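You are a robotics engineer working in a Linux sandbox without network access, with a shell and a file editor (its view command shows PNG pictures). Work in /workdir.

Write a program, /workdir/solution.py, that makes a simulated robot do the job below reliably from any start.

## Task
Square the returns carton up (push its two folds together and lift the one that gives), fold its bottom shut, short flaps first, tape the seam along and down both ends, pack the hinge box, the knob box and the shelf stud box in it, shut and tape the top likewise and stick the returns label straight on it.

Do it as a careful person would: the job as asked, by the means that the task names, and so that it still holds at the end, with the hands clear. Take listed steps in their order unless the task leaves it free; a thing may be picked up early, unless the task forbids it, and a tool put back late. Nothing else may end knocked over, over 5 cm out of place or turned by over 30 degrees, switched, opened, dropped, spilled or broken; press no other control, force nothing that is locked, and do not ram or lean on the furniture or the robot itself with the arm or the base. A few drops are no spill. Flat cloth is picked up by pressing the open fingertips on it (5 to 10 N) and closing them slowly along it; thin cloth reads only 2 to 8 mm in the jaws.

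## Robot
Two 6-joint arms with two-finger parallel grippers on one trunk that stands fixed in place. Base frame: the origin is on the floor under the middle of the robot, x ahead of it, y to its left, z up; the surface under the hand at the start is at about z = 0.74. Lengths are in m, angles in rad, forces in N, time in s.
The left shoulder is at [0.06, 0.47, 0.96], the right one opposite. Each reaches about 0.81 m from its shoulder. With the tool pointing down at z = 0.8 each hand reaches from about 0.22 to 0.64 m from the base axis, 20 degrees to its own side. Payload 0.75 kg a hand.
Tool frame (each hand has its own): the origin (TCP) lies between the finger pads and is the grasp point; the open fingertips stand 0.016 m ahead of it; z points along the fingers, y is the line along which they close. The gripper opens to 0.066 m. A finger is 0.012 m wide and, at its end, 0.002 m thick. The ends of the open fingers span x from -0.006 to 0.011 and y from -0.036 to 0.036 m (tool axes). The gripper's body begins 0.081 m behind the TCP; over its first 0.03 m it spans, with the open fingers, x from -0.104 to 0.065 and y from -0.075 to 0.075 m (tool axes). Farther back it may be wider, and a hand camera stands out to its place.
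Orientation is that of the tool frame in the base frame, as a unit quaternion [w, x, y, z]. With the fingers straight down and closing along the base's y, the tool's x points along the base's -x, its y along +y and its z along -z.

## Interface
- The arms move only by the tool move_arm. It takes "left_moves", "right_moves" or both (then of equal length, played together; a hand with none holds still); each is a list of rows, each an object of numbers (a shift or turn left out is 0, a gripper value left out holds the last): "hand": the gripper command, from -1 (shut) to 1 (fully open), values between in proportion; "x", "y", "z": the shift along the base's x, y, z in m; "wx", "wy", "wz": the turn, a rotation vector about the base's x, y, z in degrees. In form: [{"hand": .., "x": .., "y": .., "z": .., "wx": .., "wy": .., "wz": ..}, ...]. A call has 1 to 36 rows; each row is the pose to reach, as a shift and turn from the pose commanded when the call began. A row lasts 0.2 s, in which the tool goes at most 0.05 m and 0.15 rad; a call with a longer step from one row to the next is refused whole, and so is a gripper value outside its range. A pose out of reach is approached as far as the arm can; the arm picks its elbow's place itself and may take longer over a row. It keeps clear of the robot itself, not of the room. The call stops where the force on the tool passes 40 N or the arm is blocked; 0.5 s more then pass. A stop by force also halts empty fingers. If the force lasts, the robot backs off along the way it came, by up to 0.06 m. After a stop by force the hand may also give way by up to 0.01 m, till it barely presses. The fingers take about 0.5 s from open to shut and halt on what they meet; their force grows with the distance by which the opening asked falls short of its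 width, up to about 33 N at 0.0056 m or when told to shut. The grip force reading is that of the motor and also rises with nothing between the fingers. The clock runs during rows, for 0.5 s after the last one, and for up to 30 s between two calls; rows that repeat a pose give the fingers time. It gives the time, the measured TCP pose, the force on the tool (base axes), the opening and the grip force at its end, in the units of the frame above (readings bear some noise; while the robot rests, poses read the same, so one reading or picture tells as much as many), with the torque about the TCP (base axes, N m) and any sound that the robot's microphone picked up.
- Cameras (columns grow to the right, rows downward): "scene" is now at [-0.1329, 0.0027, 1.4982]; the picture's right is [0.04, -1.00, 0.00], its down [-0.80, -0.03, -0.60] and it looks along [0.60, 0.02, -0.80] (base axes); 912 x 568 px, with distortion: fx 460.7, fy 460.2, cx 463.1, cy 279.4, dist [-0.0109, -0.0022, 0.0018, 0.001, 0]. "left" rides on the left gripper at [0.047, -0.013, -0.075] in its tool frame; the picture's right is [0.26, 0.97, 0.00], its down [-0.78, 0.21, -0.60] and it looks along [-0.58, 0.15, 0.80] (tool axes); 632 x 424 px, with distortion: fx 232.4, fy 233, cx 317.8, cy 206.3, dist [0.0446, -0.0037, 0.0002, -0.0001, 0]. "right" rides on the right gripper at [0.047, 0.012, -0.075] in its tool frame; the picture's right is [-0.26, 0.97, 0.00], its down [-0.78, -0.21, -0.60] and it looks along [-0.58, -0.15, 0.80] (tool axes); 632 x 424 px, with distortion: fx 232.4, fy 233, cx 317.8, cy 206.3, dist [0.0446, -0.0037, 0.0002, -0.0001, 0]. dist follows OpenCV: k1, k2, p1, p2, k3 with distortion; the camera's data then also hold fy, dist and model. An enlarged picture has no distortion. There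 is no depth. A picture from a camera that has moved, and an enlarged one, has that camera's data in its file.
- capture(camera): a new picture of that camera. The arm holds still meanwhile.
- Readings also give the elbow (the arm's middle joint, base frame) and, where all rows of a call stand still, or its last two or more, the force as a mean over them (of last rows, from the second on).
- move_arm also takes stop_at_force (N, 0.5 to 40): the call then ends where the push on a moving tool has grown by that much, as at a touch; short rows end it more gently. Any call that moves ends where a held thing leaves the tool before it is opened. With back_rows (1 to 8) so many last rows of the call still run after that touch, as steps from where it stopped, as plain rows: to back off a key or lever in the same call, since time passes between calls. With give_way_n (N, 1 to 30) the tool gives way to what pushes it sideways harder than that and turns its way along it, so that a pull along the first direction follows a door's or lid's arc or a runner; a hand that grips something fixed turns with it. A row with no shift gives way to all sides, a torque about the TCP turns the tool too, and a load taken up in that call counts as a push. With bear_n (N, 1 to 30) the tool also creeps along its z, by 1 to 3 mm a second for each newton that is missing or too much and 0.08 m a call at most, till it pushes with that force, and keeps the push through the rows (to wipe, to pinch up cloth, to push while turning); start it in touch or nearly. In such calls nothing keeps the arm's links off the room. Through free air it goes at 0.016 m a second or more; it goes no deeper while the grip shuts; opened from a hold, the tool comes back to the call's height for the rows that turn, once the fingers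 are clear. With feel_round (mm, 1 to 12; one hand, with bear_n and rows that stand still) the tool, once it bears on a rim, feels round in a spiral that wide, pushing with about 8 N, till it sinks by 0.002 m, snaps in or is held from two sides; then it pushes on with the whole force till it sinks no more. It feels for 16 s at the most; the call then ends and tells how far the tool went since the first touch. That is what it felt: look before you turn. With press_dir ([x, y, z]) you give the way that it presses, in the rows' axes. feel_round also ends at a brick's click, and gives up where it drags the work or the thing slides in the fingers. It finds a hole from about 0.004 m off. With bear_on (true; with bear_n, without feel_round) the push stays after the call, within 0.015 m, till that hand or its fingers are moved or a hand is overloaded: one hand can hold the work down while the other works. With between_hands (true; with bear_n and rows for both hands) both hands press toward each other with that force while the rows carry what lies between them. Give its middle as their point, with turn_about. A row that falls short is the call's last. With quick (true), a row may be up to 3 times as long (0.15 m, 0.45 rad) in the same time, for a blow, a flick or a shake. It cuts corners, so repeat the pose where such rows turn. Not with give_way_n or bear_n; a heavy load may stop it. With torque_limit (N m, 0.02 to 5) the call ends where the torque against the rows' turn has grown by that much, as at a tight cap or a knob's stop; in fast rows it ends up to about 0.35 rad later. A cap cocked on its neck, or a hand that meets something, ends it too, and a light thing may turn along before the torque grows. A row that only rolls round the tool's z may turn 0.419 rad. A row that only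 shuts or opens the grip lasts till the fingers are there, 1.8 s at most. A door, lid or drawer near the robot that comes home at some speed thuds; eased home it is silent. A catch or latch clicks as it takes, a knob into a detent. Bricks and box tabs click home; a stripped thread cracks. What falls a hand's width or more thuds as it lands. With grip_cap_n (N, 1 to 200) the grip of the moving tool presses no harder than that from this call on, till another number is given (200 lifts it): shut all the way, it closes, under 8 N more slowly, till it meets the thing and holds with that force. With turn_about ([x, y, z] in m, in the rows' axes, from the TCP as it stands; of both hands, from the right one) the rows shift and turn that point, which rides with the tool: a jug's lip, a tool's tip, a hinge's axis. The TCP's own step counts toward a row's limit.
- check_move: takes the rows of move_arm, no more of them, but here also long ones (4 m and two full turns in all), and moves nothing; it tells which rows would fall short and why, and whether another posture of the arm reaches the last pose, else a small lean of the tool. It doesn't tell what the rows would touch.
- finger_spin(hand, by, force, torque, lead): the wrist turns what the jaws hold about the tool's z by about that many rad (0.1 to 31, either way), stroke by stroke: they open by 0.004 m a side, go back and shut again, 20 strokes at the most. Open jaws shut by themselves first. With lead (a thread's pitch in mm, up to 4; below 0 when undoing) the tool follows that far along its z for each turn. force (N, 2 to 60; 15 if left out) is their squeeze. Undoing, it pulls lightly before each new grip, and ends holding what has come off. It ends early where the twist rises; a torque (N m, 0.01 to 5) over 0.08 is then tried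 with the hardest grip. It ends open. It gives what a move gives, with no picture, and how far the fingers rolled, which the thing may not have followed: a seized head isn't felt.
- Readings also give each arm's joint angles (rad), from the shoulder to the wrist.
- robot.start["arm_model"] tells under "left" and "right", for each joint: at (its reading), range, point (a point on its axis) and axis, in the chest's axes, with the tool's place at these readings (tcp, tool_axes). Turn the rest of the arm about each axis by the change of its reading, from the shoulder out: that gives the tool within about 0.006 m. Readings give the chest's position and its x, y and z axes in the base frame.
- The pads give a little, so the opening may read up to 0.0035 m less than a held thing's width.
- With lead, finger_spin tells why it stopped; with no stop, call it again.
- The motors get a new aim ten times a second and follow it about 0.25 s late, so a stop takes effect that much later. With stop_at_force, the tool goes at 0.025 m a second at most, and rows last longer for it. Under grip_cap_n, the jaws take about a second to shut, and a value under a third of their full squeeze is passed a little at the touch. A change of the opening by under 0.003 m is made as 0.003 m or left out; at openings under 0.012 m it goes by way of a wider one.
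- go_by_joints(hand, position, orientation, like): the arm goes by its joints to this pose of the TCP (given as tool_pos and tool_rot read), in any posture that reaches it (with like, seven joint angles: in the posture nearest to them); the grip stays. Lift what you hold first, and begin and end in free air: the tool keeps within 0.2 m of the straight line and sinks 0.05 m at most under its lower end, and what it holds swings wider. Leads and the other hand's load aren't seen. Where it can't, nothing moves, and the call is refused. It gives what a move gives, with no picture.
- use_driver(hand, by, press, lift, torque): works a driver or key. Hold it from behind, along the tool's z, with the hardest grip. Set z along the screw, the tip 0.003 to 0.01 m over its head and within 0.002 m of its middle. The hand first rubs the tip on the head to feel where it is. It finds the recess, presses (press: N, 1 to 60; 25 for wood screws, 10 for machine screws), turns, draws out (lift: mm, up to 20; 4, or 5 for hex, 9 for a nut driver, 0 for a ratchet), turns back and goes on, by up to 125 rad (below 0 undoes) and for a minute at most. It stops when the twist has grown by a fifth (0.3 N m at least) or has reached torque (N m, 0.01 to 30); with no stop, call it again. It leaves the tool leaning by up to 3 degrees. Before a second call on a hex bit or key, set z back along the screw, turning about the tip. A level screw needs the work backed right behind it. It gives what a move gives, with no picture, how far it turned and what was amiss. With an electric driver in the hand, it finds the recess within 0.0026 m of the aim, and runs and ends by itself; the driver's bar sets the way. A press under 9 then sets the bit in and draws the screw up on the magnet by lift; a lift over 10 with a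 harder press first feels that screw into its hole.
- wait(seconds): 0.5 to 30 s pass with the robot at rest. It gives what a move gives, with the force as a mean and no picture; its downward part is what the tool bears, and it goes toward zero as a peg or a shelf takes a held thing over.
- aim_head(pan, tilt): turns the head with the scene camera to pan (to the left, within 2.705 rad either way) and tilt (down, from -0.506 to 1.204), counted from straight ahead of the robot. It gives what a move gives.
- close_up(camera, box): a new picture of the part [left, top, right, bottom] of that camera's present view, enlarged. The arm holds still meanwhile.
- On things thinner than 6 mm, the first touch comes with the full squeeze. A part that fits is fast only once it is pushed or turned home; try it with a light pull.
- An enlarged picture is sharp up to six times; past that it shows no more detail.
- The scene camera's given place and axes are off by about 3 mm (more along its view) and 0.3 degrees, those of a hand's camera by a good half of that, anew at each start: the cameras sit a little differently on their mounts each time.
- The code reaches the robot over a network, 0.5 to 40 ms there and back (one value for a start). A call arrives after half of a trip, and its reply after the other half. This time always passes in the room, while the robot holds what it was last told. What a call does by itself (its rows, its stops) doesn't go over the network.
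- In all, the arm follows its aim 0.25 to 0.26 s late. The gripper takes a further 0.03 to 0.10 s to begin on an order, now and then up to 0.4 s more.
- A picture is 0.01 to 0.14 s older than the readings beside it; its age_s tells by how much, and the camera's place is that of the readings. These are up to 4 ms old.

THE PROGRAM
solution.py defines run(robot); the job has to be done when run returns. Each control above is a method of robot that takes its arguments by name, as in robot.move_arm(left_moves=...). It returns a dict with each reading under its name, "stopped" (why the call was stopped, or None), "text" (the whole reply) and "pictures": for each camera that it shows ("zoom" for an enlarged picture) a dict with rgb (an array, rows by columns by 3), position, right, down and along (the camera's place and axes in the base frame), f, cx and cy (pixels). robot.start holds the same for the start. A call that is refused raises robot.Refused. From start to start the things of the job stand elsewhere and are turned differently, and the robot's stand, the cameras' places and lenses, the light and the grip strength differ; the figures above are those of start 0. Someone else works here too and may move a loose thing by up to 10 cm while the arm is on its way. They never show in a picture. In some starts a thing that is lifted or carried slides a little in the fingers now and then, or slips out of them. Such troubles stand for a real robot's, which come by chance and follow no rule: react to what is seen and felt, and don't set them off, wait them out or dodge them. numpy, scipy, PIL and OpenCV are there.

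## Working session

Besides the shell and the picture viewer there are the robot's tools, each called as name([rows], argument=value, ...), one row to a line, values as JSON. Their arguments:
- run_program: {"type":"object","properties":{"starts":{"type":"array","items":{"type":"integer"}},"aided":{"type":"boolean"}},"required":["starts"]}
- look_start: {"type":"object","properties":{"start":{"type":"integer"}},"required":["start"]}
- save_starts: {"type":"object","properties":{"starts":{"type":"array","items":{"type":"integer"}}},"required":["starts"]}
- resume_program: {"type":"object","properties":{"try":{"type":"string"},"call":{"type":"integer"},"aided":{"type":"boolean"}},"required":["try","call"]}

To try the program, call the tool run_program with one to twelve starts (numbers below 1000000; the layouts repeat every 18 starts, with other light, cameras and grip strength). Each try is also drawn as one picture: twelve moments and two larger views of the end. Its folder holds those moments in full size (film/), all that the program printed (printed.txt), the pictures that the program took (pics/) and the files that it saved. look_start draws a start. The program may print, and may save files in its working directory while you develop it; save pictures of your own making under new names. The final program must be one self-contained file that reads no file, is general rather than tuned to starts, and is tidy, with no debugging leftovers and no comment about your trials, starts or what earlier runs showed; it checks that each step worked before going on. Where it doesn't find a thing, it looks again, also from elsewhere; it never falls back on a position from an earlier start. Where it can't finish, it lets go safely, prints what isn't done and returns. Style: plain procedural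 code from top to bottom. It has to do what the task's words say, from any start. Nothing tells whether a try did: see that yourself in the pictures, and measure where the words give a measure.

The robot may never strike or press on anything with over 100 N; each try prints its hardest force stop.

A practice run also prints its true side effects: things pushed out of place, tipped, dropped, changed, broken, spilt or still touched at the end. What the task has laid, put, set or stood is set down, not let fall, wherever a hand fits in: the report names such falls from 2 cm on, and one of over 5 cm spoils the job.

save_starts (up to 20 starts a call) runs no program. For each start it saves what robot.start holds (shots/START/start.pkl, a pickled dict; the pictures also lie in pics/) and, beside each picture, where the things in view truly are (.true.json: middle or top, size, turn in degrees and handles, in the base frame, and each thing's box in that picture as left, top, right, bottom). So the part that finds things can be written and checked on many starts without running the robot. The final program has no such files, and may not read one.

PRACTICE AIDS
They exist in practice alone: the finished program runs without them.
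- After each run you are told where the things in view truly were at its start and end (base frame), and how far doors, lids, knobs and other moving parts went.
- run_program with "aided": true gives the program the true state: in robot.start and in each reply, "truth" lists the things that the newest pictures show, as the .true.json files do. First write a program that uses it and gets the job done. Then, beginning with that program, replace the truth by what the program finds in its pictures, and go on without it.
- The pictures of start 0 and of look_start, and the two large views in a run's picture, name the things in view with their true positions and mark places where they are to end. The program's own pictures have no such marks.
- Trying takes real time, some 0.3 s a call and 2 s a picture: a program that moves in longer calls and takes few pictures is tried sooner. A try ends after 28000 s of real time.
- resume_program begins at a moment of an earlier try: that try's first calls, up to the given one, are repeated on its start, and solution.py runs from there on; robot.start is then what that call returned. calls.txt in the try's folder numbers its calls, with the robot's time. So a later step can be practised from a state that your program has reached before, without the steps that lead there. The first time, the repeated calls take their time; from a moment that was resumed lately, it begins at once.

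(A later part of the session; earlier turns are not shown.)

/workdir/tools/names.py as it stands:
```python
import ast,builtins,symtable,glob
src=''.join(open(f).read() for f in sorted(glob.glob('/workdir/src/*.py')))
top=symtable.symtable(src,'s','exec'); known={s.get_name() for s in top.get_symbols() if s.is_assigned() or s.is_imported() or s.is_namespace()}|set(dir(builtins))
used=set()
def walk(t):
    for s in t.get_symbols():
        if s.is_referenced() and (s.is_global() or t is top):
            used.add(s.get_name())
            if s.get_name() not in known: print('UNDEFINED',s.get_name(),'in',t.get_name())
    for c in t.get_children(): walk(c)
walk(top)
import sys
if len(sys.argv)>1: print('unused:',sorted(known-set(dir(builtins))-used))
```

```bash
cd /workdir && cat src/h_tape.py src/i_tape.py src/z_run.py
```

```text
# ---------------------------------------------------------------- the tape

def gun_way(gun):
    """The margin of the way of rolling this gun upright that suits the right arm best, and that way."""
    beyond = wrap(gun[2]) - np.clip(wrap(gun[2]), -45, 50)
    ways = [rolling_up(gun, swerve + beyond) for swerve in (-30, -45, -15, -60, 0)]
    room, best = easiest('right', ways, obstacles('gun'))
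    return room, ways[best]


def carry_gun(poses, **options):
    require(move(right=poses, **options) and opening('right') > 0.01, 'the tape gun has slipped or caught')


def grip_gun(gun, pose):
    """Grips the handle of the lying gun in a pose, once the hand's camera has shown that the gun is still there."""
    travel(right=gripping(shifted(pose, Z * 0.07), 0.6))
    found = find_gun(look('right'))
    require(not found or same_lie(found, gun, 0.02, 9), 'the tape gun has been moved')
    move(right=shifted(gripping(pose, 0.6), Z * 0.032), speed=0.1)
    settle(['right'])
    require(lower('right', pose, 0.018), 'a finger has landed on the tape gun')
    grip(['right'], -1)
    require(0.011 < opening('right') < 0.024, 'the fingers have missed the handle of the tape gun')
    del S['blocks']['gun']


def same_lie(a, b, shift, turned):
    """Whether the gun lies on the same side in both places, and no more than this shifted and turned."""
    return a[3] == b[3] and np.hypot(a[0] - b[0], a[1] - b[1]) < shift and abs(wrap(a[2] - b[2])) < turned


def drag_gun(gun):
    """Slides the gun toward the free table, with a fingertip on its hub; if it stands on its edge, tips it over by its roll."""
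    middle, R = lying_gun(*gun)
    roll, way = middle + R @ ROLL, (GUN_YARD - middle) * FLAT
    pushes = ([(roll + Z * GUN_HALF, way * share, 0.019) for share in (1, 0.6, 0.3)] if abs(gun[3]) == 1 else
              [(roll + Z * 0.04 + R[:, 2] * side * 0.05, -R[:, 2] * side * 0.09, 0) for side in (1, -1)])
    require(any(slide('right', 'gun', *push) for push in pushes), 'the tape gun lies out of reach')
    return see_gun()


def hang_gun(gun):
    """Lifts the gun by the end of its handle, so that it swings down, and lays it on the free table, hub up."""
    ways = [hanging(gun, (*GUN_YARD[:2], yaw, 1), side, lean) for yaw in (15, 35, -10) for lean in (0, 20, -20) for side in (1, -1)]
    room, best = easiest('right', ways, obstacles('gun'))
    if room < -0.005 or abs(gun[3]) > 1:
        return drag_gun(gun)
    way = ways[best]
    grip_gun(gun, way[0])
    S['busy']['right'] = 'hanging gun'
    carry_gun(way[1:3], speed=0.1)
    S['load']['right'] = (drum(-Z * 0.17, 0.07, 0.26) @ way[2][1])
    travel(right=way[3])
    for pose in way[4:]:
        carry_gun(pose, speed=0.07)
        require(lag('right')[2] > -0.02, 'the tape gun does not lie down')
    grip(['right'], 0.6)
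    S['busy']['right'], S['load']['right'] = None, ()
    nudge(['right'], Z * 0.08)
    stand_clear(['right'])
    return see_gun()


def ready_gun():
    """Finds the gun and, if it has fallen badly, lays it ready. Where somebody else has moved it, that is its place."""
    stand_clear(['right'])
    before, gun = S['tape gun'], see_gun()
    if 'gun home' not in S or not S['gun astray'] and not same_lie(before, gun, 0.02, 9):
        S['gun home'] = gun
    for _ in range(7):
        if gun[3] != 1 or not same_lie(gun, S['gun home'], 0.03, 24) and gun_way(gun)[0] < 0:
            S['gun astray'] = True
            gun = hang_gun(gun)
    require(gun[3] == 1, 'the tape gun does not turn over')
    return gun


def take_gun():
    S['gun in hand'] = GUN_AS_TAKEN
    gun = ready_gun()
    way = gun_way(gun)[1]
    grip_gun(gun, way[0])
    S['busy']['right'], S['load']['right'], S['gun astray'] = 'tape gun', gun_load(), True
    carry_gun(way[1:], spin=24)


def put_gun_back():
    for again in (False, True, True):
        if again:
            take_gun()
        S['gun in hand'] = GUN_AS_TAKEN
        way = gun_way(S['gun home'])[1]
        travel(right=way[-1])
        carry_gun([shifted(pose, Z * 0.002) for pose in way[-2::-1]], speed=0.08, spin=24)
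        grip(['right'], 0.4)
        S['busy']['right'], S['load']['right'] = None, ()
        nudge(['right'], Z * 0.08)
        stand_clear(['right'])
        S['gun astray'] = not same_lie(see_gun(), S['gun home'], 0.03, 20)
        if not S['gun astray']:
            return
    raise RuntimeError('the tape gun is not back in its place')


def roller_point():
    p, R, _ = measured('right')
    return p + R @ roller_in_hand()


def twist():
    """The torque that the roller's load puts on the grip: above zero on the lid, below zero on the far wall."""
    return S['reading']['right_ft_torque'] @ heading(S['carton'][1] + 90)


def sight_gun(touching=False):
    """Measures from the head how far aside the gun hangs in the hand; with the roller on the lid, also where it is."""
    p, R, _ = measured('right')
    offset, in_hand = gun_in_hand()
    (O, yaw), picture = S['carton'], look_close(p + R @ offset, 0.36)
    n, found = heading(yaw + 90), find_hanging_gun(picture, p + R @ offset, R @ in_hand, lid_in_view(picture, 0.235, 0.16))
    require(found, 'the tape gun is not in the hand')
    seen, hangs = found
    level = lid(O)[2] + 0.012 if touching else roller_point()[2]
    shift = on_level(picture, project(picture, seen), level) - roller_point()
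    roller = roller_point() + n * (shift @ n) + Z * shift[2]
    S['gun in hand'] = R.T @ (roller - hangs @ ROLLER - p), R.T @ hangs
    S['load']['right'] = gun_load()


def land_roller():
    """Presses the roller on the far half of the seam, and learns from that where it really is."""
    travel(right=taping(*S['carton'], 0.07, 0.055))
    sight_gun()
    carry_gun(taping(*S['carton'], 0.07, 0.035), speed=0.1)
    settle(['right'])
    for _ in range(30):
        if twist() > ROLLING_TWIST - 0.07 or force('right')[2] > 12:
            return sight_gun(touching=True)
        carry_gun(aim('right', -Z * np.clip(0.02 * (ROLLING_TWIST - twist()), 0.003, 0.006)), speed=0.05)
    raise RuntimeError('the roller has not met the lid')


def tape_top(first, last):
    """Rolls along the seam out to first and back to last, with an even push, steering as it goes. Gives where it ended."""
    O, yaw = S['carton']
    u, n = heading(yaw), heading(yaw + 90)
    land_roller()
    landed = lag('right')
    for along, way in ((first, 1), (last, -1)):
        for _ in range(16):
            miss, given = lid(O) + u * along - roller_point(), lag('right') - landed
            lacking = min(0.015 * (ROLLING_TWIST - twist()), 0.012 + given[2], 0.004)
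            if miss @ u * way < 0.004 or miss[2] > (-0.004 if way > 0 else 0.004) or abs(given @ u) > 0.025:
                break
            carry_gun(aim('right', -Z * lacking + n * 0.6 * (miss @ n) + u * np.clip(miss @ u, -0.012, 0.012)), speed=0.05)
    reached = (roller_point() - lid(O)) @ u
    carry_gun(aim('right', Z * 0.075 - (lag('right') - landed) * FLAT), speed=0.1)
    return reached


def press_wall(unloaded, load, down):
    """Presses the roller on the far wall until the twist has grown by load or the grip gives, and rolls it down.

    The arm gives most across its own length, so the push is aimed that way lest the roller drift aside.
    Fingers that are pried apart let the gun swing to the left, so the aim moves right as they open.
    """
    O, yaw = S['carton']
    u, n, soft = heading(yaw), heading(yaw + 90), heading(bearing(roller_point() - shoulder('right')) + 90)
    push = -(soft * (soft @ u) + 0.2 * u) / ((soft @ u) ** 2 + 0.2)
    sinking, gripped = False, opening('right')
    for _ in range(40):
        borne, pried = unloaded - twist(), opening('right') - gripped
        miss = lid(O) - Z * 0.006 - n * (0.003 + 2 * pried) - roller_point()
        if pried > (0.0028 if sinking else 0.0015) or miss @ u > -0.07:
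            load = min(load, borne)
        sinking = sinking or borne > load - 0.05
        if sinking and miss[2] > down:
            break
        step = push * np.clip(0.02 * (load - borne), -0.002, 0.005) if sinking or borne > 0.17 else -u * 0.005
        carry_gun(aim('right', step + n * 0.4 * (miss @ n) + Z * (-0.005 if sinking else 0.5 * miss[2])), speed=0.05)


def tape_wall():
    """Backs the carton with the left hand and tapes its far wall.

    The gun leans so that its weight adds to the push, which a weak grip alone could not bear. It may swing
    aside in the fingers as it meets the wall, so it is sighted again after a first light push.
    """
    O, yaw = S['carton']
    land_roller()
    carry_gun([taping(O, yaw, *spot) for spot in ((0.07, 0.045), (0.146, 0.04, WALL_TILT))], speed=0.1)
    if S['busy']['left']:
        nudge(['left'], Z * 0.05)
        S['busy']['left'] = None
    travel(left=backing(O, yaw, 0.02))
    move(backing(O, yaw, -0.002), taping(O, yaw, 0.146, -0.006, WALL_TILT), speed=0.08)
    settle(['right'])
    clear, unloaded = aim('right'), twist()
    press_wall(unloaded, 0.55, -1)
    follow_carton()
    sight_gun()
    n = heading(S['carton'][1] + 90)
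    aside = (lid(S['carton'][0]) - roller_point()) @ n
    if abs(aside) > 0.006:
        carry_gun([clear, shifted(clear, n * aside)], speed=0.08)
    press_wall(unloaded, WALL_TWIST, 0.038)
    S['trim']['right'] = Z * GUN_SAG, S['trim']['right'][1]
    for above in (-0.04, 0.05):
        carry_gun(taping(O, yaw, 0.15, above, WALL_TILT), speed=0.1)
        settle(['right'])
    require(roller_point()[2] > lid(O)[2] + 0.015, 'the roller has caught on the carton')
    carry_gun(taping(O, yaw, 0.08, 0.08, 95), speed=0.1)
    move(left=[backing(O, yaw, 0.015), shifted(backing(O, yaw, 0.015), Z * 0.06)], speed=0.1)


def tape_gaps():
    """Looks at the seam: the places along its top that lack tape, and whether the near wall has its tape."""
    O, yaw = S['carton']
    return find_tape(look_close(lid(O) - heading(yaw) * 0.025, 0.29), O, yaw)


def tape_half(gaps, wall):
    """Tapes gaps in the far half of the seam, while the left hand holds the carton, and if asked the far wall."""
    if S['busy']['left']:
        nudge(['left'], -Z * max(0.018 + lag('left')[2], 0), speed=0.05)
    elif gaps:
        hold_carton()
    take_gun()
    follow_carton()
    for beyond in (0.007, 0.013, 0.019):
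        if gaps:
            missed = tape_top(max(gaps) + beyond, min(gaps) - beyond / 2) - 0.006
            O, yaw = S['carton']
            carry_gun(shifted(taping(O, yaw, 0.1, 0.07), -heading(yaw + 90) * 0.08))
            follow_carton()
            gaps[:] = [along for along in gaps if along < missed] + [along for along in tape_gaps()[0] if along > max(missed, 0)]
    require(len(gaps) < 3, 'the tape does not take')
    if wall:
        tape_wall()
    put_gun_back()


def hold_carton():
    approach(left=holding_seam(*see_standing(), 0.025))
    require(press(['left'], 0.018), 'the left hand has missed the carton')
    S['busy']['left'] = 'seam'


def tape_seam():
    """Tapes the far half, turns the carton end for end and goes on so, until both ends have been seen taped."""
    far_wall, far_gaps = False, list(SEAM_SPOTS[5:])
    for _ in range(11):
        if far_gaps or not far_wall:
            persist(tape_half, far_gaps, not far_wall, hands=['right'])
            let_go(['left'])
        stand_clear()
        see_standing()
        gaps, near_wall = tape_gaps()
        if far_wall and near_wall and not gaps:
            return
        arrange(to_tape(S['carton'][0][2]), SEAM_YAWS, 180)
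        far_wall, far_gaps = near_wall, [-along for along in gaps if along < 0]
    raise RuntimeError('the tape has gaps')


# ------------------------------------------------------------------ the job

def back_out(hand):
    """Lifts the hand a little; near the carton, so far that it and its load are clear of any flap."""
    points = hand_points([aim(hand)], S['load'][hand])[0]
    near = points[distance(points * FLAT, S['blocks'].get('carton', [])) < 0.03, 2]
    rise = max(S['carton'][0][2] + 0.135 - near.min(), 0.05) if len(near) else 0.05
    move(**{hand: raised(hand, aim(hand), rise)}, speed=0.12)


def let_go(hands=HANDS):
    """Lays down what the hands still hold, opens them and brings them to rest."""
    call('wait', seconds=1.5)
    for hand in hands:
        held = S['busy'][hand]
        if held == 'tape gun' and opening(hand) > 0.01 or held in BOXES and opening(hand) > 0.022:
            back_out(hand)
            try:
                put_gun_back() if held == 'tape gun' else put_box_back(hand)
                continue
            except RuntimeError:
                if S['busy'][hand] and opening(hand) > 0.01:
                    take_stock([hand], True)
                    press([hand], 0.006, 0.3)
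        S['busy'][hand], S['load'][hand] = None, ()
        if held != 'seam':
            grip([hand], max(jaws(opening(hand) + 0.02), 0))
    for hand in hands:
        back_out(hand)
    stand_clear(hands)


def persist(action, *arguments, hands=HANDS):
    """Runs an action that starts from what it sees; after trouble, lets go and runs it anew, three times in all."""
    for _ in range(2):
        try:
            return action(*arguments)
        except RuntimeError as trouble:
            print('Trying again, because', trouble)
            let_go(hands)
    return action(*arguments)


def square_up():
    persist(push_folds)
    persist(stand_up)
    follow_label()
    persist(make_square)


def shut_bottom():
    if S['flaps'][1] < 70:
        lay_short_flaps()
    if S['flaps'][1] < 90:
        arrange(to_fold_short, [-90])
        sink_short_flaps()
    arrange(to_shut(BOTTOM_UP), SEAM_YAWS)
    fold_long()


def pack():
    follow_label()
    clear_boxes(-0.01)
    persist(turn_over)
    persist(spread_flaps)
    for name, along, above in PACKING:
        persist(pack_box, name, along, above)


def shut_top():
    if S['flaps'][1] < 90:
        if S['flaps'][0] > -30:
            spread_flaps()
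        fold_short()
    fold_long()


def run(robot):
    start_up(robot)
    steps = [('finding the things', get_bearings), ('clearing the table', clear_boxes),
             ('squaring the carton up', square_up), ('folding its bottom shut', lambda: persist(shut_bottom)),
             ('taping its bottom', tape_seam), ('packing the boxes', pack),
             ('folding its top shut', lambda: persist(shut_top)), ('taping its top', tape_seam),
             ('labelling it', lambda: stick_label(persist(take_label)))]
    try:
        while steps:
            steps[0][1]()
            del steps[0]
        print('The carton is packed, taped and labelled.')
    except RuntimeError as trouble:
        print('Stopped, because %s. Not done: %s.' % (trouble, ', '.join(what for what, _ in steps)))
        try:
            let_go()
        except RuntimeError as trouble:
            print('The hands are not at rest, because', trouble)
```

```bash
cd /workdir && cat dev/harness.py; ./b.sh
```

```text
# ---- development harness ----
import pickle as _pk, base64 as _b64, zlib as _zl, time as _tm, traceback as _tb
np.set_printoptions(precision=3, suppress=True, linewidth=200)
T = {}; _LOG = {}; _PICS = []; V = {'n': _BASE, 'verbose': 0, 'keep': 0}
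class _Spy:
    def __init__(s, robot): s._r = robot; s.start = robot.start; s.Refused = robot.Refused
    def __getattr__(s, name):
        f = getattr(s._r, name)
        def g(**kw):
            r = f(**kw); V['n'] += 1; V['last'] = r
            if 'truth' in r:
                T.clear(); T.update({t['name']: t for t in r['truth']}); old = V.setdefault('all', {})
                for k, t in T.items():
                    if k in old and 'centre' in t and ('box' in k or 'gun' in k or 'feeder' in k or k == 'returns carton') and 'left_tool_pos' in r:
                        d = vec(*t['centre']) - old[k]['centre']; near = min(np.linalg.norm(vec(*r[h + '_tool_pos']) - old[k]['centre']) for h in HANDS)
                        if np.linalg.norm(d) > 0.012 and abs(d[2]) < 0.004 and not any(S.get('busy', {}).values()) and (k != 'returns carton' or near > 0.2) and V.get('seen', {}).get(k, 0) > V['n'] - 8 and not ('box' in k and t['centre'][2] > 0.7605):
                            print('   MOVED #%d' % V['n'], k, np.round(d * 1000), '%.0f' % wrap(t['yaw'] - old[k]['yaw']), 'hand %.2f' % near)
                    V.setdefault('seen', {})[k] = V['n']
                old.update(T)
            if name in ('capture', 'close_up') and V['keep']:
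                _PICS.append((V['n'], {k: (cv2.imencode('.jpg', v, [1, 97])[1] if k == 'rgb' else v) for k, v in list(r['pictures'].values())[0].items()}, dict(T), {k: v for k, v in S.items() if k in ('carton', 'flaps', 'scene wood', 'left wood', 'right wood', 'gun in hand', 'eye offsets', 'joint offsets', 'command', 'trim', 'near edge', 'left edge')}, {k: v for k, v in S['reading'].items() if k not in ('pictures', 'truth')}))
            if r.get('sound') and 'none' not in str(r['sound']).lower(): print('   SOUND #%d' % V['n'], r['sound'])
            if name == 'move_arm':
                if r['stopped']: print('   STOP #%d' % V['n'], r['stopped'])
                for line in r['text'].split('\n'):
                    if 'short by' in line: print('   SHORT #%d' % V['n'], line[:260])
                if V['verbose']: S['reading'] = r; V['show'] = 1
            return r
        return g
def hands(tag=''):
    r = S['reading']; s = '   %s #%d' % (tag, V['n'])
    for h in HANDS: s += ' %s%s lag%s F%s o%.0f' % (h[0], measured(h)[0], np.round(lag(h) * 1000).astype(int), np.round(r[h + '_contact_force']).astype(int), opening(h) * 1000)
    print(s)
def true_carton():
    c = T.get('returns carton'); w = [(k, T['returns carton %s wall' % k]) for k in ('left', 'right', 'back') if 'returns carton %s wall' % k in T]
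    if not c or not w: return None
    th = 180 - w[0][1]['now'] if w[0][0] == 'back' else w[0][1]['now']
    u = heading(c['yaw']); t = unit(-vec(*w[0][1]['axis'])); u = unit(u - t * (u @ t)); n = np.cross(u, t)
    return vec(*c['centre']) + 0.00175 * n + 0.075 * (cos(th) * u + sin(th) * n), bearing(u), t, th
def cs():
    c = true_carton()
    s = 'O%s y%.1f t%s th%.1f ' % (c[0], c[1], np.round(c[2], 1), c[3]) if c else ' '.join('w%.1f' % f['now'] for k, f in T.items() if 'left wall' in k) + ' '
    for k, f in sorted(T.items()):
        if 'flap' in k and abs(f['now']) > 3: s += '%s=%.0f ' % (''.join(w[0] for w in k.split()[2:4]), f['now'])
    return s
def brief():
    c = true_carton(); O, yaw = S['carton']
    return ('C%s %.0f' % (np.round((c[0] - O) @ turn(Z, yaw) * 1000).astype(int), wrap(c[1] - yaw, 180)) if c else '') + cs().split(']')[-1]
def mark(tag=''):
    d = {k: v for k, v in S.items() if k != 'robot' and not k.endswith(' view')}
    d['reading'] = {k: v for k, v in S['reading'].items() if k not in ('pictures', 'truth')}
    if 'scene view' in S: d['scene view'] = {k: (v.shape if k == 'rgb' else v) for k, v in S['scene view'].items() if k == 'rgb' or np.size(v) < 10}
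    _LOG[V['n']] = _pk.dumps(d); print('MARK %d %s t=%.0f real=%.0f %s' % (V['n'], tag, S['reading']['t'], _tm.time() - V['t0'], cs()))
def _after(name, report):
    if name not in globals(): return
    f = globals()[name]
    def g(*a, **k):
        r = f(*a, **k)
        try: report(r, *a, **k)
        except Exception as e: print('   (monitor %s: %r)' % (name, e))
        return r
    g.__name__ = name; globals()[name] = g
def _err(name, c, yaw, off=0):
    t = T.get(name)
    return '%s %.0f' % (c[:2], yaw) + (' err %s %.1f' % (np.round((c[:2] - t['centre'][:2]) * 1000), wrap(yaw - t['yaw'] - off, 180)) if t else ' no truth')
def _carton_report(r, *a, **k):
    c = true_carton(); O, yaw = S['carton']
    print('   carton #%d %s %.1f %s m%.2f' % (V['n'], O[:2], yaw, np.round(r), V.get('match', 0)), 'err %s %.1f' % (np.round((O - c[0])[:2] * 1000), wrap(yaw - c[1], 180)) if c else '', cs().split(']')[-1])
def _move_report(r, *a, **k):
    if V.pop('show', 0): hands(brief() if V['verbose'] > 1 else '')
    for h in HANDS:
        q = S['reading'][h + '_joint angles']
        if (q[5] < -0.05) != V.get('back' + h, False): V['back' + h] = q[5] < -0.05; print('   wrist', h, 'bent back' if q[5] < -0.05 else 'usual', '#%d' % V['n'])
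_after('move', _move_report)
_after('find_carton', lambda r, *a, **k: V.update(match=r[1]))
_after('see_carton', _carton_report)
_after('see_box', lambda r, name: print('   %s #%d' % (name, V['n']), _err(name, *r)))
_after('see_label', lambda r: print('   label', _err('returns label', *S['label'], 90)))
_after('see_gun', lambda r: print('   gun', _err('blue tape gun', vec(*r[:2]), r[2]), r[3]))
_after('choose', lambda r, needs, *a: V.get('quiet') or print('   choose', needs.__qualname__.split('.')[0], r[0][:2], r[1], '%.0f' % (r[2] * 1000)))
_after('take_box', lambda r, hand, name, grasp: (hands('took %s %s' % (name, np.round(grasp, 2))), name in T and print('      box-tip', np.round(measured(hand)[1].T @ (T[name]['centre'] - measured(hand)[0] - measured(hand)[1] @ TIP) * 1000), T[name]['tilt'])))
_after('find_tape', lambda r, *a: print('   tape #%d' % V['n'], ''.join('.' if any(abs(g - a) < 0.001 for g in r[0]) else '#' for a in np.linspace(-0.099, 0.099, 10)), 'near wall', r[1]))
def _gun_report(r, *a, **k):
    o, ih = gun_in_hand(); d = np.degrees(turn_between(np.diag([-1.0, 1, -1]), ih)); print('   sight #%d roller' % V['n'], np.round((roller_in_hand() - vec(-0.1955, -0.033, -0.013)) * 1000), 'turn', np.round(d))
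_after('sight_gun', _gun_report)
def roller(tag=''):
    O, yaw = S['carton']; B = turn(Z, yaw); print('   %s #%d roller %s lag %s F%s o%.0f' % (tag, V['n'], np.round((roller_point() - lid(O)) @ B * 1000), np.round(lag('right') @ B * 1000), np.round(S['reading']['right_contact_force'] @ B), opening('right') * 1000))
def true_gun():
    from scipy.optimize import least_squares
    g = T['blue tape gun']; c = vec(*g['centre']); d = c - g['handles'][0]; R0 = measured('right')[1] @ gun_in_hand()[1]
    def f(v):
        R = Rotation.from_rotvec(v).as_matrix() @ R0
        return np.r_[(R @ vec(0.093, 0.0175, 0) - d) / 0.0007, (np.degrees(np.arccos(R[2, 2])) - g['tilt']) / 0.4, wrap(bearing(R[:, 0]) - g['yaw']) / 0.4 * np.hypot(R[0, 0], R[1, 0]), v * 8]
    R = Rotation.from_rotvec(least_squares(f, vec(.01, .01, .01)).x).as_matrix() @ R0
    return c + R @ ROLLER, R
def truly(tag=''):
    c = true_carton(); s = ''
    if c and 'blue tape gun' in T:
        B = turn(Z, wrap(c[1], 180)); P, R = true_gun(); s = 'TRUE %s t%.0f sw%.0f' % (np.round((P - lid(c[0])) @ B * 1000), np.degrees(np.arctan2(-R[2, 0], (R[:, 0] @ B)[0])), np.degrees(np.arcsin((R[:, 0] @ B)[1]))) + ' C%s %.0f' % (np.round((c[0] - S['carton'][0]) @ B * 1000)[:2], wrap(c[1] - S['carton'][1], 180))
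    O, yaw = S['carton']; B = turn(Z, yaw)
    print('   %s #%d %s lag%s F%s M%.2f o%.1f %s' % (tag, V['n'], np.round((roller_point() - lid(O)) @ B * 1000).astype(int), np.round(lag('right') @ B * 1000).astype(int), np.round(S['reading']['right_contact_force'] @ B).astype(int), S['reading']['right_ft_torque'] @ B[:, 1], opening('right') * 1000, s))
_after('carry_gun', lambda r, *a, **k: V.get('roll') and truly())

_after('tape_wall', lambda r: print('   wall done'))
_after('fold_short', lambda r: V.update(packed=1))
def _label_report(r, pic, pose, top):
    t = T.get('returns label'); s = 'none'
    if r:
        A = pose[1] @ r[1]; s = 'end%s askew %.1f -> centre%s yaw %.1f' % (np.round(r[0] * 1000), np.degrees(np.arctan2(r[1][0, 2], r[1][2, 2])), pose[0] + pose[1] @ r[0] + A[:, 2] * 0.048, bearing(A[:, 2]))
    print('   held label #%d' % V['n'], s, t and ('true', vec(*t['centre']), round(wrap(t['yaw'] + 90, 180), 1), t.get('tilt')))
_after('find_held_label', _label_report)
_after('calibrate', lambda r: print('   calibration eye', np.round(S['eye offsets'][:3] * 1000), np.round(np.degrees(S['eye offsets'][3:]), 1), *[np.round(np.degrees(S['joint offsets'][h]), 1) for h in HANDS]))
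def _gunfind_report(r, pic):
    if pic['f'] < 300 and pic['rgb'].shape[0] == 424: print('   gun by hand', r and _err('blue tape gun', vec(*r[:2]), r[2]))
_after('find_gun', _gunfind_report)
_after('flap_raised', lambda r, *a: print('   raised flap', r, cs().split(']')[-1]))
_plan = plan_work
def plan_work(): V['quiet'] = 1; _plan(); V['quiet'] = 0
for _n in _TRACE.split(): _after(_n, lambda r, *a, _n=_n, **k: mark(_n))
def blank(): call('close_up', camera='scene', box=[0, 0, 64, 40])
def peek(size=0.4, point=None): look_close(S['carton'][0] + Z * 0.03 if point is None else point, size)
_run = run
def run(robot):
    import sys
    spy = _Spy(robot); V['t0'] = _tm.time(); out = sys.stdout; sys.stdout = open('log.txt', 'w', buffering=1)
    try:
        if not _STATE and not _PLAN: V['keep'] = V['roll'] = 1; return _run(spy)
        if _STATE:
            r = robot.start; key = np.r_[r['left_tool_pos'], r['right_tool_pos'], r['t'] / 1000]
            V['n'], key0, state = min(_STATE, key=lambda s: np.linalg.norm(key - s[1])); V['base'] = V['n']
            if np.linalg.norm(key - key0) > 0.006: print('   REPLAY DIFFERS', np.round(key - key0, 3))
            S.update(_pk.loads(_zl.decompress(_b64.b64decode(state)))); S['robot'] = spy
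            T.update({t['name']: t for t in r.get('truth', [])})
            S['scene view']['rgb'] = np.zeros(S['scene view']['rgb'], np.uint8)
        else: start_up(spy)
        exec(_PLAN, globals())
    except Exception: print(''.join(_tb.format_exc().splitlines(True)[-9:])); hands('at error'); mark('error')
    finally:
        _pk.dump(_LOG, open('states.pkl', 'wb'))
        if _PICS: _pk.dump(_PICS, open('pics.pkl', 'wb'))
        sys.stdout.close(); sys.stdout = out; lines = open('log.txt').read().split('\n')
        print('\n'.join(l[:150] for l in lines if l.startswith(('Try', 'Stop', 'The', '   STOP', '   MOVED', '   REPLAY')) or 'Error' in l)[-700:])
        blank()
def gunpose(*a, **k):
    g = T.get('blue tape gun'); g and print('      gun', g['centre'], g['yaw'], g['tilt'])
_approach = approach
def approach(*a, **k):
    before = true_carton()
    try: return _approach(*a, **k)
    except RuntimeError:
        c = true_carton(); print('   approach #%d: truly' % V['n'], before and before[:2], '->', c and c[:2], 'seen', S['carton'], 'm%.2f' % V.get('match', 0)); raise
_after('stroke', lambda r, *a: print('   stroke ->', S['carton'][0][:2], round(S['carton'][1])))

def tips(tag=''):
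    c = true_carton(); O, yaw = S['carton']; yt = yaw + wrap(c[1] - yaw, 180); B = turn(Z, yt); s = ''
    for h in HANDS:
        p, R, _ = measured(h); s += ' %s%s g%s F%s' % (h[0], np.round((p + R @ TIP - c[0]) @ B * 1000).astype(int), np.round(lag(h) @ B * 1000).astype(int), np.round(force(h) @ B).astype(int))
    s = '%s C%s %.0f %s%s' % (tag, np.round((c[0] - O) @ B * 1000).astype(int)[:2], yt - yaw, ' '.join('%s=%.0f' % (k.split()[2][0], f['now']) for k, f in sorted(T.items()) if ('top flap' if O[2] == UPRIGHT else 'bottom flap') in k), s)
    print(' '.join(s.split()).replace('[ ', '['))
def inside():
    c = true_carton(); O, yaw = S['carton']; yt = yaw + wrap(c[1] - yaw, 180); B = turn(Z, yt)
    print('   inside', *['%s%s %.0f t%.0f' % (k[0], np.round((T[k]['centre'] - at_height(c[0], TABLE)) @ B * 1000).astype(int), wrap(T[k]['yaw'] - yt - 90, 180), T[k].get('tilt', 0)) for k in BOXES if k in T and np.linalg.norm(T[k]['centre'] - c[0]) < 0.13])
_after('pack_box', lambda r, *a: inside())
def lab(*a,**k):
    t=T.get("returns label"); c=true_carton(); O,yaw=(c[0],wrap(c[1],180)) if c else S["carton"]
    t and print("   label at", np.round((vec(*t["centre"])-lid(O))@turn(Z,yaw)*1000), round(t["yaw"]+90-yaw), t["tilt"], t["foot_top_z"])
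_after('find_laid_label', lambda r, *a: (print('   stuck', r and (np.round((r[0] - lid(S['carton'][0])) @ turn(Z, S['carton'][1]) * 1000), round(r[1] - S['carton'][1], 1))), lab()))
_after('follow_carton', lambda r: _carton_report([]))
def ingun(tag=''):
    peek(0.3, measured('right')[0])
    if 'blue tape gun' not in T: return print('   ingun o%.1f' % (opening('right') * 1000))
    P, R = true_gun(); c = P - R @ ROLLER; p, H, _ = measured('right')
    print('   ingun o%.1f g%.0f' % (opening('right') * 1000, S['reading']['right_grip_force']), np.round((p - c) @ R * 1000), np.round(np.degrees(turn_between(GUN_AS_TAKEN[1], H.T @ R))))
_after('grip_gun', lambda r, gun, pose: print('   gripped o%.1f miss%s lag%.0f F%.0f' % (opening('right') * 1000, np.round((measured('right')[0] - pose[0]) @ pose[1] * 1000).astype(int), lag('right')[2] * 1000, force('right')[2])))
_after('box_inside', lambda r, pic, name, *a: print('   box inside', name, '%.2f' % r))
def droptest():
    rng = np.random.default_rng(int(S['reading']['t'] * 10)); mark('before drop test'); V['roll'] = 0
    persist(take_gun)
    way = route('right', taping(*S['carton'], 0.07, 0.075)); k = rng.integers(1, len(way))
    drive({'right': way[:k + 1]}, 0.24, 42); grip(['right'], 1); grip(['right'], -1); let_go(['right']); look(); print('The drop test', k, len(way)); gunpose()
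    try: persist(lambda: (take_gun(), put_gun_back()), hands=['right']); print('The gun is back')
    except RuntimeError as e: print('The gun is lost:', e)
built
```

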